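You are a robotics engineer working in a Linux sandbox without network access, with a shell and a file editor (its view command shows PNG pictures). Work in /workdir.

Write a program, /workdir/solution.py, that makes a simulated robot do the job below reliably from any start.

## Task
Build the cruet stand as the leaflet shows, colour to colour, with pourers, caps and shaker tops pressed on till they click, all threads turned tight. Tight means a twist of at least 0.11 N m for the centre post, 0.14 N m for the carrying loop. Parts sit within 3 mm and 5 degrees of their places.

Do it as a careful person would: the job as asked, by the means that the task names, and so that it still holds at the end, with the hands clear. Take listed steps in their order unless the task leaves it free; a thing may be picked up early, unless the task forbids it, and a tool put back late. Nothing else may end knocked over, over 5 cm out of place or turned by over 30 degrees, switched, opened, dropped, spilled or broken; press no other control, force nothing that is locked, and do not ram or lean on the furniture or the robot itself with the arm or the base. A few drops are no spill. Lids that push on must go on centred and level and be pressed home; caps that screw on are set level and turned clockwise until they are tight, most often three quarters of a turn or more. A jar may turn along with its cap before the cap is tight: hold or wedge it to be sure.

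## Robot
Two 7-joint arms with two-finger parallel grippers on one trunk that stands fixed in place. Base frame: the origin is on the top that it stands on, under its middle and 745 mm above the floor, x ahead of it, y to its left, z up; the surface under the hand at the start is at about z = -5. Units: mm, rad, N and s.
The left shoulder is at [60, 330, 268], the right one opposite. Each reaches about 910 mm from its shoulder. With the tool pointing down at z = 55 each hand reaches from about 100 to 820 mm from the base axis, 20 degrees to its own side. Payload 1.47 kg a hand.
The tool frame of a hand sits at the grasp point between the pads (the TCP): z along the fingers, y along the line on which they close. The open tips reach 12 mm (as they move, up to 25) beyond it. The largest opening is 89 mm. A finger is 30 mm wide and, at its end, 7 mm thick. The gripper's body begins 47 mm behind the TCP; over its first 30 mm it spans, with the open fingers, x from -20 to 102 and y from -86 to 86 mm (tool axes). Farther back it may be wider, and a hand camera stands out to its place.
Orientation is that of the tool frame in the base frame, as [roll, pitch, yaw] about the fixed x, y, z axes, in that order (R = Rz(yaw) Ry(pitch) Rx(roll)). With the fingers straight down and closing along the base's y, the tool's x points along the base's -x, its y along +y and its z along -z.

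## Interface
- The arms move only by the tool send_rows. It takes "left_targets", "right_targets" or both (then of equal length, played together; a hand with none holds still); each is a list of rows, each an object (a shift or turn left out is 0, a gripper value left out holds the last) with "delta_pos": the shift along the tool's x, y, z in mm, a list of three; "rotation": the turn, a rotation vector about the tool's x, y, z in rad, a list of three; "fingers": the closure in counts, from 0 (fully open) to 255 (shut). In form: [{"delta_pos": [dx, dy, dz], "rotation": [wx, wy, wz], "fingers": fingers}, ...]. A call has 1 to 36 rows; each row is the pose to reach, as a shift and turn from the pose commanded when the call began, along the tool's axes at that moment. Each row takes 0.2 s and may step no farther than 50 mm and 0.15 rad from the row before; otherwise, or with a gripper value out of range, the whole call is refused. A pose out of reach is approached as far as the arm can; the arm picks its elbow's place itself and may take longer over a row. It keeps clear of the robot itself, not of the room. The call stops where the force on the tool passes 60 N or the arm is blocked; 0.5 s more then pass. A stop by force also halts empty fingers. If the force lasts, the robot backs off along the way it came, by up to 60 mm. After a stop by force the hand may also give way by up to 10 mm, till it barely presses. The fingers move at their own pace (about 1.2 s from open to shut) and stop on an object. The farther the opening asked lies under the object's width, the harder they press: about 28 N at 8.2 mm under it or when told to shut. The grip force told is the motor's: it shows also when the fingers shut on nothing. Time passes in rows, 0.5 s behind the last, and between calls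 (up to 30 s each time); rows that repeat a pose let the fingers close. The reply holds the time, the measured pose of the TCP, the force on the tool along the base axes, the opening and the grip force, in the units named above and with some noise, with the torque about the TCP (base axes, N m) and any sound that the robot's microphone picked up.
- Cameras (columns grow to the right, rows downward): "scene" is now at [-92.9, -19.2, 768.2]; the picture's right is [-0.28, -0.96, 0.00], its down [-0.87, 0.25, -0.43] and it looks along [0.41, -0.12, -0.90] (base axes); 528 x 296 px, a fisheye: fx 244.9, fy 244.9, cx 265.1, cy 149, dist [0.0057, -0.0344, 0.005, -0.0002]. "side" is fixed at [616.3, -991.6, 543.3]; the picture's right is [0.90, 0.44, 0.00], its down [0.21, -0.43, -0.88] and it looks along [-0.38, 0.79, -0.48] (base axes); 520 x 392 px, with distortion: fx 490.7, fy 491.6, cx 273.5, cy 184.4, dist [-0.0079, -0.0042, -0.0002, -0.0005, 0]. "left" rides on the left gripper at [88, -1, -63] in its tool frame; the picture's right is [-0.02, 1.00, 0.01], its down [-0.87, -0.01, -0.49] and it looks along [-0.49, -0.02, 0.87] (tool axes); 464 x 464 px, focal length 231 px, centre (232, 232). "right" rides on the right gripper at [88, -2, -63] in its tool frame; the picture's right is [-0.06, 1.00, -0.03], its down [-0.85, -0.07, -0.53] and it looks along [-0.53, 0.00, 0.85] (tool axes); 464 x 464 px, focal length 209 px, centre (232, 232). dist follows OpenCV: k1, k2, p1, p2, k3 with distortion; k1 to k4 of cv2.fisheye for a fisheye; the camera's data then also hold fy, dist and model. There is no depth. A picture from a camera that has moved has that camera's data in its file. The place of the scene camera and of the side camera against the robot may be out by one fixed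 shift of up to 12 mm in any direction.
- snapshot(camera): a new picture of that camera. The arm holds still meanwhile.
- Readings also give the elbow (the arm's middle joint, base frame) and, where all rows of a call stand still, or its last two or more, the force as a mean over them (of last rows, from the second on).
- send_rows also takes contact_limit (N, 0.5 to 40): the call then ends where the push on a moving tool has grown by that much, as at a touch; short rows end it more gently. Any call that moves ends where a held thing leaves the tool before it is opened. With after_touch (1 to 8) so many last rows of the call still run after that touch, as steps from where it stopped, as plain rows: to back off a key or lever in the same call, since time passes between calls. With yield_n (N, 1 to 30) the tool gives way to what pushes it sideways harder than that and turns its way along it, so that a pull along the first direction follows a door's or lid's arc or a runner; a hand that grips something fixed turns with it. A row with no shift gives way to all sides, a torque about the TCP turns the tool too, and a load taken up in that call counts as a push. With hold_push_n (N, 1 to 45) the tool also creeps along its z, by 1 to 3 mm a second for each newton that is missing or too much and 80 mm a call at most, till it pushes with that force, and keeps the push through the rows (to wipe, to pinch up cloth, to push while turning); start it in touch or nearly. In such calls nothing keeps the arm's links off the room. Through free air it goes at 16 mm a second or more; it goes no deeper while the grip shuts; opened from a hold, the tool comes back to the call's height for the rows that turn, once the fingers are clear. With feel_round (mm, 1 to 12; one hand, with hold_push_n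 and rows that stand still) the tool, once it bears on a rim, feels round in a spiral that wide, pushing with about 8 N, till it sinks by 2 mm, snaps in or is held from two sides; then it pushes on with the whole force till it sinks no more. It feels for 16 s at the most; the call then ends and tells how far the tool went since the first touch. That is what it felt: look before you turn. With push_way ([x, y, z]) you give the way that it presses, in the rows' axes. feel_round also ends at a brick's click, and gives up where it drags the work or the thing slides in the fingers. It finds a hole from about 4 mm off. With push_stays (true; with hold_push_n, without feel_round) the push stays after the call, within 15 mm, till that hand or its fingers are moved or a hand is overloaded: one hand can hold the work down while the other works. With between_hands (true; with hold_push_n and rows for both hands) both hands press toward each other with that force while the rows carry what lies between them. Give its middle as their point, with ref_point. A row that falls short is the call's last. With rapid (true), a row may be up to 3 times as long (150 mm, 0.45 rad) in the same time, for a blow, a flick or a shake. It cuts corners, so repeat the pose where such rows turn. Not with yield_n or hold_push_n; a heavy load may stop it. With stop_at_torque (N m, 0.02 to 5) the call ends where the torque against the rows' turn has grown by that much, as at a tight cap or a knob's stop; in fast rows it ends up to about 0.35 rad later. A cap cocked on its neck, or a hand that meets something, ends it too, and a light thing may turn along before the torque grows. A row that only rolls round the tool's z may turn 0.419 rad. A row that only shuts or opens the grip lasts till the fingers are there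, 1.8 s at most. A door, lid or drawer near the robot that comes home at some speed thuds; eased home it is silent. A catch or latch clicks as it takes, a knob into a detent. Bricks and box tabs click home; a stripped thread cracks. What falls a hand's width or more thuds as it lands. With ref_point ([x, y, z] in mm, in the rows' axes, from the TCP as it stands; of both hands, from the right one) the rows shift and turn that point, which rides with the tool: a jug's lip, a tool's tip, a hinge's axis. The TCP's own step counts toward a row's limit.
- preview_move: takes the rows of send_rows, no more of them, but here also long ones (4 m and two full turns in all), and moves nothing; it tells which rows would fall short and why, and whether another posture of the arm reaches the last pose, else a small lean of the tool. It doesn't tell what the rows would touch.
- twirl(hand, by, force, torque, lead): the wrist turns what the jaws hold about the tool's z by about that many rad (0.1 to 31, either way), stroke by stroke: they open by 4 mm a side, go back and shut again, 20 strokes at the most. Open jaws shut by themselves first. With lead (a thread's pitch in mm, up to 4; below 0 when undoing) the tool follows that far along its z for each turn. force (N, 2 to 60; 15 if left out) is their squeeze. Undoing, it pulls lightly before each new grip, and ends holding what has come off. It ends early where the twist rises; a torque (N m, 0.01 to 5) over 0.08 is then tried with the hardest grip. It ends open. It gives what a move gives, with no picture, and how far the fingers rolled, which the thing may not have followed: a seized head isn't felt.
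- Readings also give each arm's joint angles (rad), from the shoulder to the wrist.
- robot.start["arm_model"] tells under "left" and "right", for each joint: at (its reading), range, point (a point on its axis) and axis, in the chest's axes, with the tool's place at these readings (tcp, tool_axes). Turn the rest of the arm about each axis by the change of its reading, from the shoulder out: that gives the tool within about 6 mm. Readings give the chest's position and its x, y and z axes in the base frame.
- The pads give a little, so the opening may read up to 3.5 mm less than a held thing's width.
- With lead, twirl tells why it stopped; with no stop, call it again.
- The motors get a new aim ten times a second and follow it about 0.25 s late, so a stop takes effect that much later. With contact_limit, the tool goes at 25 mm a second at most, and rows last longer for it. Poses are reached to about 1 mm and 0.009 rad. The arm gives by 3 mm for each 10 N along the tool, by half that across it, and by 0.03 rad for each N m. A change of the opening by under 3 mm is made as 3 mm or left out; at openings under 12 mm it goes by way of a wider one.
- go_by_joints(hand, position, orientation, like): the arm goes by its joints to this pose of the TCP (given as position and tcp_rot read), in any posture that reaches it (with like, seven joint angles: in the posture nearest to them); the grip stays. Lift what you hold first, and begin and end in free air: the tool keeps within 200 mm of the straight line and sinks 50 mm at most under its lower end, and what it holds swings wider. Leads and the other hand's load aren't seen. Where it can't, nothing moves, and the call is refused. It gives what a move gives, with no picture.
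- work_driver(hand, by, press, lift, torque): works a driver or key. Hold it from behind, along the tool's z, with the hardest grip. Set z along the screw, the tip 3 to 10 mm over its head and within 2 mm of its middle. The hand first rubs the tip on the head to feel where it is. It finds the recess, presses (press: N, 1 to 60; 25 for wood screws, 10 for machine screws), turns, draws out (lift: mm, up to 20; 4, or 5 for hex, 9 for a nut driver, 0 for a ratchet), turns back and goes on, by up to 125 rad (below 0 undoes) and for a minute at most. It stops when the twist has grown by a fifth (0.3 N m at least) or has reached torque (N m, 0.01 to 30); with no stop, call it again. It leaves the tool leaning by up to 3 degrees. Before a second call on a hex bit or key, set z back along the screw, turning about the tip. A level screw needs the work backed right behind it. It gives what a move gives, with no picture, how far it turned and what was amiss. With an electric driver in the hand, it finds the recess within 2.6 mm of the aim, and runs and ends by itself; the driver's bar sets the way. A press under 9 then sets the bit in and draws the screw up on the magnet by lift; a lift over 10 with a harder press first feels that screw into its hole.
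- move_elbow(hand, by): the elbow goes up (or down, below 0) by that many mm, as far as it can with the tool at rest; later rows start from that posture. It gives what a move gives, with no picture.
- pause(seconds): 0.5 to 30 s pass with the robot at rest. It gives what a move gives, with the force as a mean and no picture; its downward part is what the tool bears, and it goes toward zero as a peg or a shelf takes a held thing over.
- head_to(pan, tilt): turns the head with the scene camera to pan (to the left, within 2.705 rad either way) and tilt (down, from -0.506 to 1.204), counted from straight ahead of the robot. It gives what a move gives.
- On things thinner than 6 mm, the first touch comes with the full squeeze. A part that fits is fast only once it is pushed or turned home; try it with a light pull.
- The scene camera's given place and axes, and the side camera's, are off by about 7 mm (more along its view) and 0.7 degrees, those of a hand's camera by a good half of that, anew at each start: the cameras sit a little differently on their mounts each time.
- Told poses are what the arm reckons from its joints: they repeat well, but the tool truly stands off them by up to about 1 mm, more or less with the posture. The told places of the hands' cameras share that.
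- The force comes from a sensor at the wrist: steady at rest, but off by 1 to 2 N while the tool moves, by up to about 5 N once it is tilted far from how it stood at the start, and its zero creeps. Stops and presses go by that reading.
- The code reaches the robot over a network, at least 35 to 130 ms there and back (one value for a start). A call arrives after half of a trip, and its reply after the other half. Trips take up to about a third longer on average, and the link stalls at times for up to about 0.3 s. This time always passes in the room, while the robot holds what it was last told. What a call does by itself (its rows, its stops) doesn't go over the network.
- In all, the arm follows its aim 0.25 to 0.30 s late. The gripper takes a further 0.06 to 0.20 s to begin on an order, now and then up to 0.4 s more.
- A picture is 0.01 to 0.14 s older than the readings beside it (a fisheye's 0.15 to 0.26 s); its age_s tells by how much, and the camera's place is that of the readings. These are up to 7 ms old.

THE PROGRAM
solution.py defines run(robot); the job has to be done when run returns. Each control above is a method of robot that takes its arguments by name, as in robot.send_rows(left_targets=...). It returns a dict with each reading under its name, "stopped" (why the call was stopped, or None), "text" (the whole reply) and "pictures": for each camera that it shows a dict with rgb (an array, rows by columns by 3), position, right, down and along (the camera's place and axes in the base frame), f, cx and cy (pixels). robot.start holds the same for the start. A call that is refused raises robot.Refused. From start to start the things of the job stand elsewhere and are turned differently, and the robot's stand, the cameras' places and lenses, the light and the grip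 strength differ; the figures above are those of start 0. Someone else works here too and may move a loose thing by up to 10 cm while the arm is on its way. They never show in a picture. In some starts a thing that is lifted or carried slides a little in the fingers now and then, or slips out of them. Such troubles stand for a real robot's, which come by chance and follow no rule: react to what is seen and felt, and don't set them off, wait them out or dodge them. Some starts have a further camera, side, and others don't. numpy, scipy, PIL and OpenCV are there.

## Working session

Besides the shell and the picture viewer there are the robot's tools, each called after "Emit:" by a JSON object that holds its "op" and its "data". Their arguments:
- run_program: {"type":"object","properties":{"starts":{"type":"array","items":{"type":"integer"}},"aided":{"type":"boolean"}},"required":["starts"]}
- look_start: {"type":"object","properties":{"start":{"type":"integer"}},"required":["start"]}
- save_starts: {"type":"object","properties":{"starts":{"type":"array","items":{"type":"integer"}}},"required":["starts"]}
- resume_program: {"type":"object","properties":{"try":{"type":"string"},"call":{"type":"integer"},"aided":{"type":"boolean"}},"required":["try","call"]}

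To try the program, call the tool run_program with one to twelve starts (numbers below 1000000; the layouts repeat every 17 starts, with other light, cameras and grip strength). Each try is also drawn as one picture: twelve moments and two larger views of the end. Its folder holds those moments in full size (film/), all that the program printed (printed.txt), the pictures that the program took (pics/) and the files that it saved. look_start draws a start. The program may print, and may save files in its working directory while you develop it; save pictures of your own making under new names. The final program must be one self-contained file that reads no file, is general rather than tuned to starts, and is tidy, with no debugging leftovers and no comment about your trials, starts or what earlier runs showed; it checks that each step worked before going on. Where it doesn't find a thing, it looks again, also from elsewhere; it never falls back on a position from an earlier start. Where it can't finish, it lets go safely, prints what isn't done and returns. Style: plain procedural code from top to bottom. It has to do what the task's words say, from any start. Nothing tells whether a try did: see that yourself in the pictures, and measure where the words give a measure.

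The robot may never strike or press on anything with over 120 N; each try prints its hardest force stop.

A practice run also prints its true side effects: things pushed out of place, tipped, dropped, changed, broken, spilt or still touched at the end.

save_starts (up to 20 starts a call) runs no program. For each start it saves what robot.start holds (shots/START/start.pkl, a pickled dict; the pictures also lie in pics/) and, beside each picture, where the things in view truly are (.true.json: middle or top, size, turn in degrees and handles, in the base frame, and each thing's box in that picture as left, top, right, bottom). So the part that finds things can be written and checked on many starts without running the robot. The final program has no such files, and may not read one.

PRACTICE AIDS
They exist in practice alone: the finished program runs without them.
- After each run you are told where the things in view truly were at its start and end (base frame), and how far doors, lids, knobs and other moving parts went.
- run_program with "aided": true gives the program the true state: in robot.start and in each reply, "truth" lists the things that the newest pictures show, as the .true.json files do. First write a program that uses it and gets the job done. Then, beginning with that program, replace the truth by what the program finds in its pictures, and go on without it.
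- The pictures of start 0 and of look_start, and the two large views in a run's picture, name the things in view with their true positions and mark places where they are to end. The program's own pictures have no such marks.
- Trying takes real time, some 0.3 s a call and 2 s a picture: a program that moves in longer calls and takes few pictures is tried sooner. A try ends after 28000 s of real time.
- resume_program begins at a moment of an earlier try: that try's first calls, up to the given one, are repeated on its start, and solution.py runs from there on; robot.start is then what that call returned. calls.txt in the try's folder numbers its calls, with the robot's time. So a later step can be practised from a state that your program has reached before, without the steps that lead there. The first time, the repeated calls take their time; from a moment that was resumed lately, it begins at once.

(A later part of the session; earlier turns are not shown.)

Emit:
{"op": "run_program", "data": {"starts": [146,150,151,152,153,154,155,156,157,158,159,160], "aided": true}}

```text
start 146: the program ran to its end; ended at 1435 s after 917 calls; force stops 0; side effects: none; picture: runs/049_start146/film.png
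truly, at the start (base frame, mm): ring plate middle [449.0, 75.0, 17.0], turned 111.0 degrees; wooden sleeve middle [508.0, -188.0, 48.0], turned -56.0 degrees; soy cruet middle [380.0, -565.0, 54.0], turned -11.0 degrees; vinegar cruet middle [564.0, -589.0, 54.0], turned 141.0 degrees; chilli cruet middle [321.0, 174.0, 54.0], turned -93.0 degrees; sesame cruet middle [668.0, -427.0, 15.0], turned -82.0 degrees; pepper shaker middle [461.0, -378.0, 42.0], turned 100.0 degrees; spice shaker middle [439.0, 239.0, 42.0], turned 138.0 degrees; centre post middle [384.0, -31.0, 74.0], turned 97.0 degrees; carrying loop middle [348.0, -375.0, 12.0], turned 39.0 degrees; black pourer middle [216.0, 5.0, 15.0], turned 156.0 degrees; black spout cap middle [208.0, 124.0, 12.0], turned -179.0 degrees; blue pourer middle [241.0, -453.0, 15.0], turned 80.0 degrees; blue spout cap middle [260.0, 93.0, 12.0], turned 129.0 degrees; red pourer middle [242.0, -605.0, 15.0], turned -34.0 degrees; red spout cap middle [312.0, -561.0, 12.0], turned 162.0 degrees
truly, at the end (base frame, mm): ring plate middle [342.0, -191.0, 55.0], turned 34.0 degrees; wooden sleeve middle [343.0, -191.0, 106.0], turned -13.0 degrees; soy cruet middle [340.0, -132.0, 66.0], turned -151.0 degrees; vinegar cruet middle [392.0, -159.0, 66.0], turned 143.0 degrees; chilli cruet middle [395.0, -218.0, 66.0], turned 67.0 degrees; sesame cruet middle [344.0, -250.0, 66.0], turned 58.0 degrees; pepper shaker middle [291.0, -223.0, 54.0], turned 71.0 degrees; spice shaker middle [289.0, -164.0, 54.0], turned 48.0 degrees; centre post middle [342.0, -191.0, 87.0], turned 59.0 degrees; carrying loop middle [342.0, -191.0, 179.0], turned -44.0 degrees; black pourer middle [340.0, -132.0, 126.0], turned 175.0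 degrees; black spout cap middle [340.0, -132.0, 139.0], turned 58.0 degrees; blue pourer middle [392.0, -159.0, 126.0], turned 63.0 degrees; blue spout cap middle [392.0, -159.0, 139.0], turned 59.0 degrees; red pourer middle [395.0, -218.0, 126.0], turned -68.0 degrees; red spout cap middle [395.0, -218.0, 139.0], turned -91.0 degrees
The cruet stand is built.

start 150: the program ran to its end; ended at 1713 s after 1076 calls; force stops 0; side effects: none; picture: runs/049_start150/film.png
truly, at the start (base frame, mm): ring plate middle [431.0, 80.0, 17.0], turned 4.0 degrees; wooden sleeve middle [461.0, -351.0, 48.0], turned 165.0 degrees; soy cruet middle [336.0, -541.0, 54.0], turned 110.0 degrees; vinegar cruet middle [389.0, -386.0, 54.0], turned 17.0 degrees; chilli cruet middle [430.0, 250.0, 54.0], turned 95.0 degrees; sesame cruet middle [312.0, 271.0, 54.0], turned -76.0 degrees; pepper shaker middle [499.0, -507.0, 42.0], turned -88.0 degrees; spice shaker middle [318.0, -404.0, 42.0], turned -141.0 degrees; centre post middle [355.0, -4.0, 75.0], turned -121.0 degrees; carrying loop middle [470.0, -228.0, 12.0], turned -116.0 degrees; black pourer middle [183.0, -594.0, 16.0], turned -170.0 degrees; black spout cap middle [189.0, 254.0, 13.0], turned -65.0 degrees; blue pourer middle [148.0, -27.0, 7.0], turned 174.0 degrees; blue spout cap middle [196.0, 153.0, 13.0], turned -110.0 degrees; red pourer middle [204.0, -479.0, 16.0], turned -169.0 degrees; red spout cap middle [254.0, -319.0, 13.0], turned -77.0 degrees
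truly, at the end (base frame, mm): ring plate middle [303.0, -159.0, 55.0], turned -31.0 degrees; wooden sleeve middle [303.0, -158.0, 106.0], turned 148.0 degrees; soy cruet middle [304.0, -99.0, 66.0], turned 134.0 degrees; vinegar cruet middle [356.0, -131.0, 66.0], turned 54.0 degrees; chilli cruet middle [355.0, -190.0, 66.0], turned 35.0 degrees; sesame cruet middle [303.0, -219.0, 66.0], turned -33.0 degrees; pepper shaker middle [250.0, -189.0, 54.0], turned 137.0 degrees; spice shaker middle [251.0, -127.0, 54.0], turned -28.0 degrees; centre post middle [303.0, -159.0, 87.0], turned -164.0 degrees; carrying loop middle [303.0, -159.0, 179.0], turned -10.0 degrees; black pourer middle [304.0, -99.0, 126.0], turned -3.0 degrees; black spout cap middle [304.0, -99.0, 139.0], turned 44.0 degrees; blue pourer middle [356.0, -131.0, 126.0], turned -9.0 degrees; blue spout cap middle [356.0, -131.0, 139.0], turned 53.0 degrees; red pourer middle [355.0, -190.0, 126.0], turned -73.0 degrees; red spout cap middle [355.0, -190.0, 139.0], turned 40.0 degrees
The cruet stand is built.

start 151: the program ran to its end; ended at 1606 s after 1019 calls; force stops 0; side effects: none; picture: runs/049_start151/film.png
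truly, at the start (base frame, mm): ring plate middle [538.0, 243.0, 18.0], turned 10.0 degrees; wooden sleeve middle [462.0, -256.0, 51.0], turned -86.0 degrees; soy cruet middle [451.0, -450.0, 58.0], turned 118.0 degrees; vinegar cruet middle [326.0, -244.0, 58.0], turned -50.0 degrees; chilli cruet middle [354.0, -392.0, 58.0], turned 122.0 degrees; sesame cruet middle [359.0, 342.0, 58.0], turned -18.0 degrees; pepper shaker middle [301.0, -454.0, 46.0], turned -4.0 degrees; spice shaker middle [389.0, 269.0, 46.0], turned 39.0 degrees; centre post middle [375.0, 40.0, 78.0], turned -92.0 degrees; carrying loop middle [503.0, -111.0, 16.0], turned 142.0 degrees; black pourer middle [226.0, -475.0, 19.0], turned 165.0 degrees; black spout cap middle [226.0, 224.0, 16.0], turned 140.0 degrees; blue pourer middle [139.0, -149.0, 11.0], turned 95.0 degrees; blue spout cap middle [165.0, -413.0, 16.0], turned 160.0 degrees; red pourer middle [104.0, -406.0, 11.0], turned -63.0 degrees; red spout cap middle [203.0, 316.0, 16.0], turned -142.0 degrees
truly, at the end (base frame, mm): ring plate middle [311.0, -81.0, 59.0], turned -96.0 degrees; wooden sleeve middle [312.0, -79.0, 109.0], turned -65.0 degrees; soy cruet middle [317.0, -21.0, 70.0], turned 148.0 degrees; vinegar cruet middle [365.0, -56.0, 70.0], turned -13.0 degrees; chilli cruet middle [362.0, -115.0, 70.0], turned 137.0 degrees; sesame cruet middle [306.0, -141.0, 70.0], turned -51.0 degrees; pepper shaker middle [257.0, -105.0, 58.0], turned -37.0 degrees; spice shaker middle [263.0, -45.0, 58.0], turned -98.0 degrees; centre post middle [311.0, -80.0, 90.0], turned -95.0 degrees; carrying loop middle [311.0, -80.0, 182.0], turned -150.0 degrees; black pourer middle [317.0, -21.0, 129.0], turned 107.0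 degrees; black spout cap middle [317.0, -21.0, 142.0], turned -2.0 degrees; blue pourer middle [365.0, -56.0, 129.0], turned -156.0 degrees; blue spout cap middle [365.0, -56.0, 142.0], turned 26.0 degrees; red pourer middle [362.0, -115.0, 129.0], turned -19.0 degrees; red spout cap middle [362.0, -115.0, 142.0], turned -99.0 degrees
The cruet stand is built.

start 152: the program ran to its end; ended at 1549 s after 999 calls; force stops 0; side effects: none; picture: runs/049_start152/film.png
truly, at the start (base frame, mm): ring plate middle [461.0, 69.0, 20.0], turned 46.0 degrees; wooden sleeve middle [311.0, -376.0, 51.0], turned 161.0 degrees; soy cruet middle [465.0, -487.0, 57.0], turned 105.0 degrees; vinegar cruet middle [315.0, -526.0, 57.0], turned -11.0 degrees; chilli cruet middle [354.0, 260.0, 57.0], turned 112.0 degrees; sesame cruet middle [317.0, 189.0, 57.0], turned 104.0 degrees; pepper shaker middle [440.0, -427.0, 45.0], turned -27.0 degrees; spice shaker middle [380.0, -485.0, 45.0], turned 44.0 degrees; centre post middle [344.0, -9.0, 78.0], turned 82.0 degrees; carrying loop middle [455.0, -220.0, 15.0], turned 63.0 degrees; black spout cap middle [160.0, 248.0, 7.0], turned 120.0 degrees; blue pourer middle [180.0, 51.0, 19.0], turned -97.0 degrees; blue spout cap middle [81.0, -575.0, 7.0], turned 98.0 degrees; red pourer middle [125.0, -522.0, 19.0], turned 140.0 degrees; red spout cap middle [246.0, -390.0, 16.0], turned -106.0 degrees; yellow pourer middle [121.0, 78.0, 11.0], turned 136.0 degrees
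truly, at the end (base frame, mm): ring plate middle [280.0, -169.0, 58.0], turned -36.0 degrees; wooden sleeve middle [281.0, -169.0, 109.0], turned -125.0 degrees; soy cruet middle [286.0, -110.0, 69.0], turned -163.0 degrees; vinegar cruet middle [336.0, -146.0, 69.0], turned 87.0 degrees; chilli cruet middle [330.0, -205.0, 69.0], turned 63.0 degrees; sesame cruet middle [275.0, -229.0, 69.0], turned -39.0 degrees; pepper shaker middle [225.0, -194.0, 57.0], turned -9.0 degrees; spice shaker middle [231.0, -134.0, 57.0], turned 137.0 degrees; centre post middle [281.0, -170.0, 90.0], turned 26.0 degrees; carrying loop middle [281.0, -170.0, 182.0], turned -47.0 degrees; black pourer middle [286.0, -110.0, 129.0], turned -118.0 degrees; black spout cap middle [286.0, -110.0, 142.0], turned 27.0 degrees; blue pourer middle [336.0, -146.0, 129.0], turned 52.0 degrees; blue spout cap middle [336.0, -146.0, 142.0], turned -36.0 degrees; red pourer middle [330.0, -205.0, 129.0], turned -35.0 degrees; red spout cap middle [330.0, -205.0, 142.0], turned 29.0 degrees
The cruet stand is built.

start 153: the program ran to its end; ended at 1576 s after 1046 calls; force stops 0; side effects: none; picture: runs/049_start153/film.png
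truly, at the start (base frame, mm): ring plate middle [413.0, 128.0, 17.0], turned -36.0 degrees; wooden sleeve middle [365.0, -325.0, 48.0], turned 89.0 degrees; soy cruet middle [495.0, -334.0, 54.0], turned -63.0 degrees; vinegar cruet middle [370.0, -596.0, 54.0], turned -5.0 degrees; chilli cruet middle [286.0, 279.0, 54.0], turned -12.0 degrees; sesame cruet middle [419.0, -445.0, 54.0], turned -16.0 degrees; pepper shaker middle [294.0, 144.0, 42.0], turned 29.0 degrees; spice shaker middle [519.0, -486.0, 42.0], turned 120.0 degrees; centre post middle [318.0, -8.0, 75.0], turned -154.0 degrees; carrying loop middle [470.0, -197.0, 12.0], turned -103.0 degrees; black pourer middle [236.0, -595.0, 16.0], turned -125.0 degrees; black spout cap middle [101.0, 128.0, 5.0], turned -81.0 degrees; blue pourer middle [240.0, 105.0, 16.0], turned 179.0 degrees; blue spout cap middle [116.0, -589.0, 4.0], turned -53.0 degrees; red pourer middle [271.0, -379.0, 16.0], turned 69.0 degrees; red spout cap middle [147.0, 275.0, 13.0], turned 70.0 degrees
truly, at the end (base frame, mm): ring plate middle [290.0, -152.0, 55.0], turned -86.0 degrees; wooden sleeve middle [290.0, -153.0, 106.0], turned 151.0 degrees; soy cruet middle [288.0, -93.0, 66.0], turned 25.0 degrees; vinegar cruet middle [341.0, -118.0, 66.0], turned 105.0 degrees; chilli cruet middle [345.0, -180.0, 66.0], turned -52.0 degrees; sesame cruet middle [294.0, -213.0, 66.0], turned -81.0 degrees; pepper shaker middle [239.0, -186.0, 54.0], turned -71.0 degrees; spice shaker middle [238.0, -125.0, 54.0], turned -83.0 degrees; centre post middle [290.0, -153.0, 87.0], turned -148.0 degrees; carrying loop middle [290.0, -152.0, 179.0], turned -17.0 degrees; black pourer middle [288.0, -93.0, 126.0], turned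 41.0 degrees; black spout cap middle [288.0, -93.0, 139.0], turned 32.0 degrees; blue pourer middle [341.0, -118.0, 126.0], turned 85.0 degrees; blue spout cap middle [341.0, -118.0, 139.0], turned 94.0 degrees; red pourer middle [345.0, -180.0, 126.0], turned 25.0 degrees; red spout cap middle [345.0, -180.0, 139.0], turned -45.0 degrees
The cruet stand is built.

start 154: the program ran to its end; ended at 1472 s after 912 calls; force stops 0; side effects: none; picture: runs/049_start154/film.png
truly, at the start (base frame, mm): ring plate middle [411.0, 450.0, 22.0], turned 7.0 degrees; wooden sleeve middle [466.0, 231.0, 53.0], turned 23.0 degrees; soy cruet middle [453.0, 12.0, 59.0], turned -119.0 degrees; vinegar cruet middle [400.0, -219.0, 59.0], turned -67.0 degrees; chilli cruet middle [308.0, 580.0, 59.0], turned 102.0 degrees; sesame cruet middle [472.0, -102.0, 59.0], turned -170.0 degrees; pepper shaker middle [387.0, 589.0, 47.0], turned 92.0 degrees; spice shaker middle [549.0, -194.0, 47.0], turned -142.0 degrees; centre post middle [368.0, 298.0, 79.0], turned 37.0 degrees; carrying loop middle [457.0, 122.0, 17.0], turned -136.0 degrees; black pourer middle [235.0, -190.0, 20.0], turned -16.0 degrees; black spout cap middle [116.0, 550.0, 9.0], turned -159.0 degrees; blue pourer middle [140.0, 171.0, 12.0], turned -82.0 degrees; blue spout cap middle [222.0, -126.0, 17.0], turned -83.0 degrees; red pourer middle [97.0, -152.0, 12.0], turned 121.0 degrees; red spout cap middle [66.0, 490.0, 9.0], turned 159.0 degrees
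truly, at the end (base frame, mm): ring plate middle [308.0, 169.0, 60.0], turned 34.0 degrees; wooden sleeve middle [309.0, 170.0, 111.0], turned -9.0 degrees; soy cruet middle [305.0, 228.0, 71.0], turned 56.0 degrees; vinegar cruet middle [357.0, 203.0, 71.0], turned -27.0 degrees; chilli cruet middle [362.0, 143.0, 71.0], turned -37.0 degrees; sesame cruet middle [312.0, 110.0, 71.0], turned -173.0 degrees; pepper shaker middle [259.0, 135.0, 59.0], turned 3.0 degrees; spice shaker middle [255.0, 196.0, 59.0], turned 40.0 degrees; centre post middle [309.0, 169.0, 91.0], turned 24.0 degrees; carrying loop middle [309.0, 169.0, 184.0], turned -21.0 degrees; black pourer middle [305.0, 228.0, 130.0], turned 65.0 degrees; black spout cap middle [305.0, 228.0, 144.0], turned -9.0 degrees; blue pourer middle [357.0, 203.0, 130.0], turned -57.0 degrees; blue spout cap middle [357.0, 203.0, 144.0], turned 80.0 degrees; red pourer middle [362.0, 143.0, 130.0], turned -48.0 degrees; red spout cap middle [362.0, 143.0, 144.0], turned -148.0 degrees
The cruet stand is built.

start 155: the program ran to its end; ended at 1492 s after 991 calls; force stops 0; side effects: none; picture: runs/049_start155/film.png
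truly, at the start (base frame, mm): ring plate middle [539.0, 369.0, 18.0], turned -57.0 degrees; wooden sleeve middle [524.0, 188.0, 48.0], turned -24.0 degrees; soy cruet middle [477.0, -72.0, 55.0], turned -93.0 degrees; vinegar cruet middle [391.0, -158.0, 55.0], turned 145.0 degrees; chilli cruet middle [347.0, -254.0, 55.0], turned 11.0 degrees; sesame cruet middle [412.0, 512.0, 55.0], turned -6.0 degrees; pepper shaker middle [552.0, 497.0, 43.0], turned 133.0 degrees; spice shaker middle [508.0, -267.0, 43.0], turned -30.0 degrees; centre post middle [440.0, 283.0, 75.0], turned -24.0 degrees; carrying loop middle [518.0, 102.0, 13.0], turned -20.0 degrees; black pourer middle [198.0, -150.0, 16.0], turned -8.0 degrees; black spout cap middle [239.0, -14.0, 13.0], turned 30.0 degrees; blue pourer middle [200.0, 372.0, 8.0], turned 134.0 degrees; blue spout cap middle [127.0, -99.0, 5.0], turned 162.0 degrees; red pourer middle [259.0, -197.0, 17.0], turned -22.0 degrees; red spout cap middle [155.0, 450.0, 5.0], turned 163.0 degrees
truly, at the end (base frame, mm): ring plate middle [360.0, 141.0, 56.0], turned -98.0 degrees; wooden sleeve middle [359.0, 140.0, 106.0], turned -79.0 degrees; soy cruet middle [368.0, 200.0, 67.0], turned 142.0 degrees; vinegar cruet middle [415.0, 164.0, 67.0], turned 152.0 degrees; chilli cruet middle [408.0, 103.0, 67.0], turned -99.0 degrees; sesame cruet middle [350.0, 81.0, 67.0], turned 89.0 degrees; pepper shaker middle [304.0, 118.0, 55.0], turned 39.0 degrees; spice shaker middle [312.0, 177.0, 55.0], turned -180.0 degrees; centre post middle [359.0, 141.0, 87.0], turned -36.0 degrees; carrying loop middle [359.0, 141.0, 179.0], turned -102.0 degrees; black pourer middle [368.0, 200.0, 126.0], turned 75.0 degrees; black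 spout cap middle [368.0, 200.0, 139.0], turned 52.0 degrees; blue pourer middle [415.0, 164.0, 126.0], turned 81.0 degrees; blue spout cap middle [415.0, 164.0, 139.0], turned 61.0 degrees; red pourer middle [408.0, 103.0, 126.0], turned -82.0 degrees; red spout cap middle [408.0, 103.0, 139.0], turned -130.0 degrees
The cruet stand is built.

start 156: the program ran to its end; ended at 1616 s after 1038 calls; force stops 0; side effects: none; picture: runs/049_start156/film.png
truly, at the start (base frame, mm): ring plate middle [474.0, 206.0, 13.0], turned 107.0 degrees; wooden sleeve middle [506.0, -308.0, 45.0], turned -116.0 degrees; soy cruet middle [474.0, -396.0, 52.0], turned 168.0 degrees; vinegar cruet middle [444.0, -317.0, 52.0], turned -55.0 degrees; chilli cruet middle [527.0, -450.0, 52.0], turned 155.0 degrees; sesame cruet middle [374.0, -480.0, 52.0], turned -166.0 degrees; pepper shaker middle [336.0, 268.0, 40.0], turned -106.0 degrees; spice shaker middle [332.0, 163.0, 40.0], turned 153.0 degrees; centre post middle [387.0, 6.0, 72.0], turned 39.0 degrees; carrying loop middle [530.0, -170.0, 10.0], turned -163.0 degrees; black pourer middle [166.0, -441.0, 5.0], turned 58.0 degrees; black spout cap middle [195.0, 214.0, 10.0], turned 27.0 degrees; blue pourer middle [145.0, 47.0, 5.0], turned 161.0 degrees; blue spout cap middle [82.0, -427.0, 2.0], turned 151.0 degrees; red pourer middle [263.0, -543.0, 13.0], turned -179.0 degrees; red spout cap middle [142.0, 298.0, 2.0], turned -178.0 degrees
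truly, at the end (base frame, mm): ring plate middle [334.0, -120.0, 53.0], turned 94.0 degrees; wooden sleeve middle [334.0, -120.0, 103.0], turned -111.0 degrees; soy cruet middle [331.0, -61.0, 64.0], turned 171.0 degrees; vinegar cruet middle [384.0, -88.0, 64.0], turned 41.0 degrees; chilli cruet middle [388.0, -148.0, 64.0], turned 106.0 degrees; sesame cruet middle [337.0, -180.0, 64.0], turned 60.0 degrees; pepper shaker middle [284.0, -153.0, 52.0], turned 131.0 degrees; spice shaker middle [280.0, -93.0, 52.0], turned 27.0 degrees; centre post middle [334.0, -120.0, 84.0], turned 49.0 degrees; carrying loop middle [334.0, -120.0, 176.0], turned -111.0 degrees; black pourer middle [331.0, -61.0, 123.0], turned -44.0 degrees; black spout cap middle [331.0, -61.0, 136.0], turned 89.0 degrees; blue pourer middle [384.0, -88.0, 123.0], turned -180.0 degrees; blue spout cap middle [384.0, -88.0, 136.0], turned 119.0 degrees; red pourer middle [388.0, -148.0, 123.0], turned -24.0 degrees; red spout cap middle [388.0, -148.0, 136.0], turned 130.0 degrees
The cruet stand is built.

start 157: the program ran to its end; ended at 1345 s after 871 calls; force stops 0; side effects: none; picture: runs/049_start157/film.png
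truly, at the start (base frame, mm): ring plate middle [505.0, 198.0, 13.0], turned -100.0 degrees; wooden sleeve middle [512.0, -247.0, 47.0], turned 76.0 degrees; soy cruet middle [519.0, -426.0, 54.0], turned 120.0 degrees; vinegar cruet middle [370.0, 258.0, 54.0], turned -82.0 degrees; chilli cruet middle [319.0, 117.0, 54.0], turned 40.0 degrees; sesame cruet middle [521.0, -606.0, 54.0], turned -12.0 degrees; pepper shaker middle [520.0, -324.0, 42.0], turned 175.0 degrees; spice shaker middle [445.0, -602.0, 42.0], turned -179.0 degrees; centre post middle [379.0, -24.0, 74.0], turned -117.0 degrees; carrying loop middle [493.0, -126.0, 12.0], turned 34.0 degrees; black pourer middle [133.0, -470.0, 7.0], turned 131.0 degrees; black spout cap middle [95.0, 111.0, 4.0], turned -32.0 degrees; blue pourer middle [146.0, -46.0, 7.0], turned 101.0 degrees; blue spout cap middle [195.0, -578.0, 12.0], turned 101.0 degrees; red pourer middle [205.0, -526.0, 15.0], turned 61.0 degrees; red spout cap middle [88.0, 225.0, 4.0], turned -96.0 degrees
truly, at the end (base frame, mm): ring plate middle [319.0, -154.0, 55.0], turned -91.0 degrees; wooden sleeve middle [318.0, -154.0, 105.0], turned 140.0 degrees; soy cruet middle [319.0, -94.0, 66.0], turned 123.0 degrees; vinegar cruet middle [371.0, -126.0, 66.0], turned -46.0 degrees; chilli cruet middle [369.0, -184.0, 66.0], turned 97.0 degrees; sesame cruet middle [316.0, -215.0, 66.0], turned -81.0 degrees; pepper shaker middle [265.0, -184.0, 54.0], turned -102.0 degrees; spice shaker middle [266.0, -124.0, 54.0], turned 73.0 degrees; centre post middle [318.0, -154.0, 86.0], turned -105.0 degrees; carrying loop middle [318.0, -154.0, 178.0], turned -27.0 degrees; black pourer middle [319.0, -94.0, 125.0], turned 109.0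 degrees; black spout cap middle [319.0, -94.0, 138.0], turned 169.0 degrees; blue pourer middle [371.0, -126.0, 125.0], turned 49.0 degrees; blue spout cap middle [371.0, -126.0, 138.0], turned 54.0 degrees; red pourer middle [369.0, -184.0, 125.0], turned -40.0 degrees; red spout cap middle [369.0, -184.0, 138.0], turned 44.0 degrees
The cruet stand is built.

start 158: the program ran to its end; ended at 1807 s after 1134 calls; force stops 0; side effects: none; picture: runs/049_start158/film.png
truly, at the start (base frame, mm): ring plate middle [521.0, 523.0, 8.0], turned 145.0 degrees; wooden sleeve middle [524.0, 183.0, 43.0], turned -19.0 degrees; soy cruet middle [463.0, -35.0, 49.0], turned -61.0 degrees; vinegar cruet middle [397.0, 595.0, 49.0], turned -64.0 degrees; chilli cruet middle [356.0, -241.0, 49.0], turned -68.0 degrees; sesame cruet middle [457.0, -287.0, 49.0], turned 74.0 degrees; pepper shaker middle [354.0, 541.0, 37.0], turned -158.0 degrees; spice shaker middle [540.0, -237.0, 37.0], turned -15.0 degrees; centre post middle [397.0, 324.0, 70.0], turned -78.0 degrees; carrying loop middle [504.0, 235.0, 7.0], turned -106.0 degrees; black pourer middle [313.0, 334.0, 11.0], turned 64.0 degrees; black spout cap middle [202.0, -172.0, 8.0], turned -144.0 degrees; blue pourer middle [203.0, -231.0, 11.0], turned 162.0 degrees; blue spout cap middle [284.0, 495.0, 8.0], turned -144.0 degrees; red pourer middle [57.0, -109.0, 3.0], turned -145.0 degrees; red spout cap middle [135.0, 468.0, 0.0], turned 77.0 degrees
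truly, at the end (base frame, mm): ring plate middle [353.0, 159.0, 50.0], turned 27.0 degrees; wooden sleeve middle [352.0, 159.0, 101.0], turned -62.0 degrees; soy cruet middle [356.0, 218.0, 61.0], turned 138.0 degrees; vinegar cruet middle [406.0, 185.0, 61.0], turned -88.0 degrees; chilli cruet middle [402.0, 125.0, 61.0], turned -178.0 degrees; sesame cruet middle [348.0, 98.0, 61.0], turned -11.0 degrees; pepper shaker middle [298.0, 132.0, 49.0], turned 163.0 degrees; spice shaker middle [302.0, 192.0, 49.0], turned -121.0 degrees; centre post middle [352.0, 159.0, 82.0], turned -121.0 degrees; carrying loop middle [352.0, 159.0, 174.0], turned -58.0 degrees; black pourer middle [356.0, 218.0, 121.0], turned 74.0 degrees; black spout cap middle [356.0, 218.0, 134.0], turned 42.0 degrees; blue pourer middle [406.0, 185.0, 121.0], turned -55.0 degrees; blue spout cap middle [406.0, 185.0, 134.0], turned 62.0 degrees; red pourer middle [402.0, 125.0, 121.0], turned -102.0 degrees; red spout cap middle [402.0, 125.0, 134.0], turned -84.0 degrees
The cruet stand is built.

start 159: the program ran to its end; ended at 1316 s after 883 calls; force stops 0; side effects: none; picture: runs/049_start159/film.png
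truly, at the start (base frame, mm): ring plate middle [462.0, 125.0, 16.0], turned 65.0 degrees; wooden sleeve middle [460.0, -274.0, 47.0], turned -74.0 degrees; soy cruet middle [479.0, -551.0, 53.0], turned -125.0 degrees; vinegar cruet middle [328.0, -394.0, 53.0], turned -117.0 degrees; chilli cruet middle [498.0, -384.0, 53.0], turned -54.0 degrees; sesame cruet middle [423.0, -312.0, 53.0], turned 159.0 degrees; pepper shaker middle [345.0, 305.0, 41.0], turned 2.0 degrees; spice shaker middle [418.0, 245.0, 41.0], turned -36.0 degrees; centre post middle [378.0, -20.0, 74.0], turned -65.0 degrees; carrying loop middle [518.0, -130.0, 11.0], turned -14.0 degrees; black pourer middle [279.0, -516.0, 15.0], turned -127.0 degrees; black spout cap middle [199.0, 233.0, 12.0], turned 4.0 degrees; blue pourer middle [279.0, 41.0, 15.0], turned 142.0 degrees; blue spout cap middle [147.0, -412.0, 4.0], turned -70.0 degrees; red pourer middle [258.0, 98.0, 15.0], turned -65.0 degrees; red spout cap middle [267.0, 233.0, 12.0], turned -36.0 degrees
truly, at the end (base frame, mm): ring plate middle [324.0, -140.0, 54.0], turned -29.0 degrees; wooden sleeve middle [324.0, -140.0, 105.0], turned -20.0 degrees; soy cruet middle [325.0, -79.0, 65.0], turned -105.0 degrees; vinegar cruet middle [377.0, -108.0, 65.0], turned -118.0 degrees; chilli cruet middle [377.0, -170.0, 65.0], turned -57.0 degrees; sesame cruet middle [325.0, -200.0, 65.0], turned 46.0 degrees; pepper shaker middle [272.0, -169.0, 53.0], turned -90.0 degrees; spice shaker middle [271.0, -110.0, 53.0], turned -169.0 degrees; centre post middle [325.0, -140.0, 86.0], turned -79.0 degrees; carrying loop middle [325.0, -140.0, 178.0], turned -180.0 degrees; black pourer middle [325.0, -79.0, 125.0], turned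 9.0 degrees; black spout cap middle [325.0, -79.0, 138.0], turned 107.0 degrees; blue pourer middle [377.0, -108.0, 125.0], turned 89.0 degrees; blue spout cap middle [377.0, -108.0, 138.0], turned 80.0 degrees; red pourer middle [377.0, -170.0, 125.0], turned -39.0 degrees; red spout cap middle [377.0, -170.0, 138.0], turned 38.0 degrees
The cruet stand is built.

start 160: the program ran to its end; ended at 1417 s after 918 calls; force stops 0; side effects: none; picture: runs/049_start160/film.png
truly, at the start (base frame, mm): ring plate middle [459.0, 323.0, 16.0], turned 24.0 degrees; wooden sleeve middle [354.0, -163.0, 46.0], turned 74.0 degrees; soy cruet middle [421.0, -167.0, 53.0], turned 15.0 degrees; vinegar cruet middle [442.0, 460.0, 53.0], turned 101.0 degrees; chilli cruet middle [500.0, -262.0, 53.0], turned -66.0 degrees; sesame cruet middle [332.0, 348.0, 53.0], turned -50.0 degrees; pepper shaker middle [349.0, -357.0, 41.0], turned 137.0 degrees; spice shaker middle [388.0, -231.0, 41.0], turned 63.0 degrees; centre post middle [353.0, 189.0, 73.0], turned -173.0 degrees; carrying loop middle [460.0, 118.0, 11.0], turned -79.0 degrees; black pourer middle [189.0, -326.0, 14.0], turned -131.0 degrees; black spout cap middle [253.0, 406.0, 11.0], turned -98.0 degrees; blue pourer middle [87.0, 223.0, 6.0], turned 74.0 degrees; blue spout cap middle [102.0, -215.0, 3.0], turned -90.0 degrees; red pourer middle [210.0, -392.0, 14.0], turned -150.0 degrees; red spout cap middle [211.0, 386.0, 11.0], turned 112.0 degrees
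truly, at the end (base frame, mm): ring plate middle [316.0, 33.0, 54.0], turned -33.0 degrees; wooden sleeve middle [316.0, 34.0, 104.0], turned 75.0 degrees; soy cruet middle [319.0, 95.0, 65.0], turned 67.0 degrees; vinegar cruet middle [370.0, 60.0, 65.0], turned 100.0 degrees; chilli cruet middle [367.0, 2.0, 65.0], turned -95.0 degrees; sesame cruet middle [312.0, -26.0, 65.0], turned -51.0 degrees; pepper shaker middle [262.0, 6.0, 53.0], turned 28.0 degrees; spice shaker middle [265.0, 68.0, 53.0], turned -135.0 degrees; centre post middle [316.0, 34.0, 85.0], turned 143.0 degrees; carrying loop middle [316.0, 34.0, 177.0], turned 148.0 degrees; black pourer middle [319.0, 95.0, 124.0], turned -26.0 degrees; black spout cap middle [319.0, 95.0, 137.0], turned 43.0 degrees; blue pourer middle [370.0, 60.0, 124.0], turned 79.0 degrees; blue spout cap middle [370.0, 60.0, 137.0], turned 75.0 degrees; red pourer middle [367.0, 2.0, 124.0], turned -45.0 degrees; red spout cap middle [367.0, 2.0, 137.0], turned 2.0 degrees
The cruet stand is built.
```

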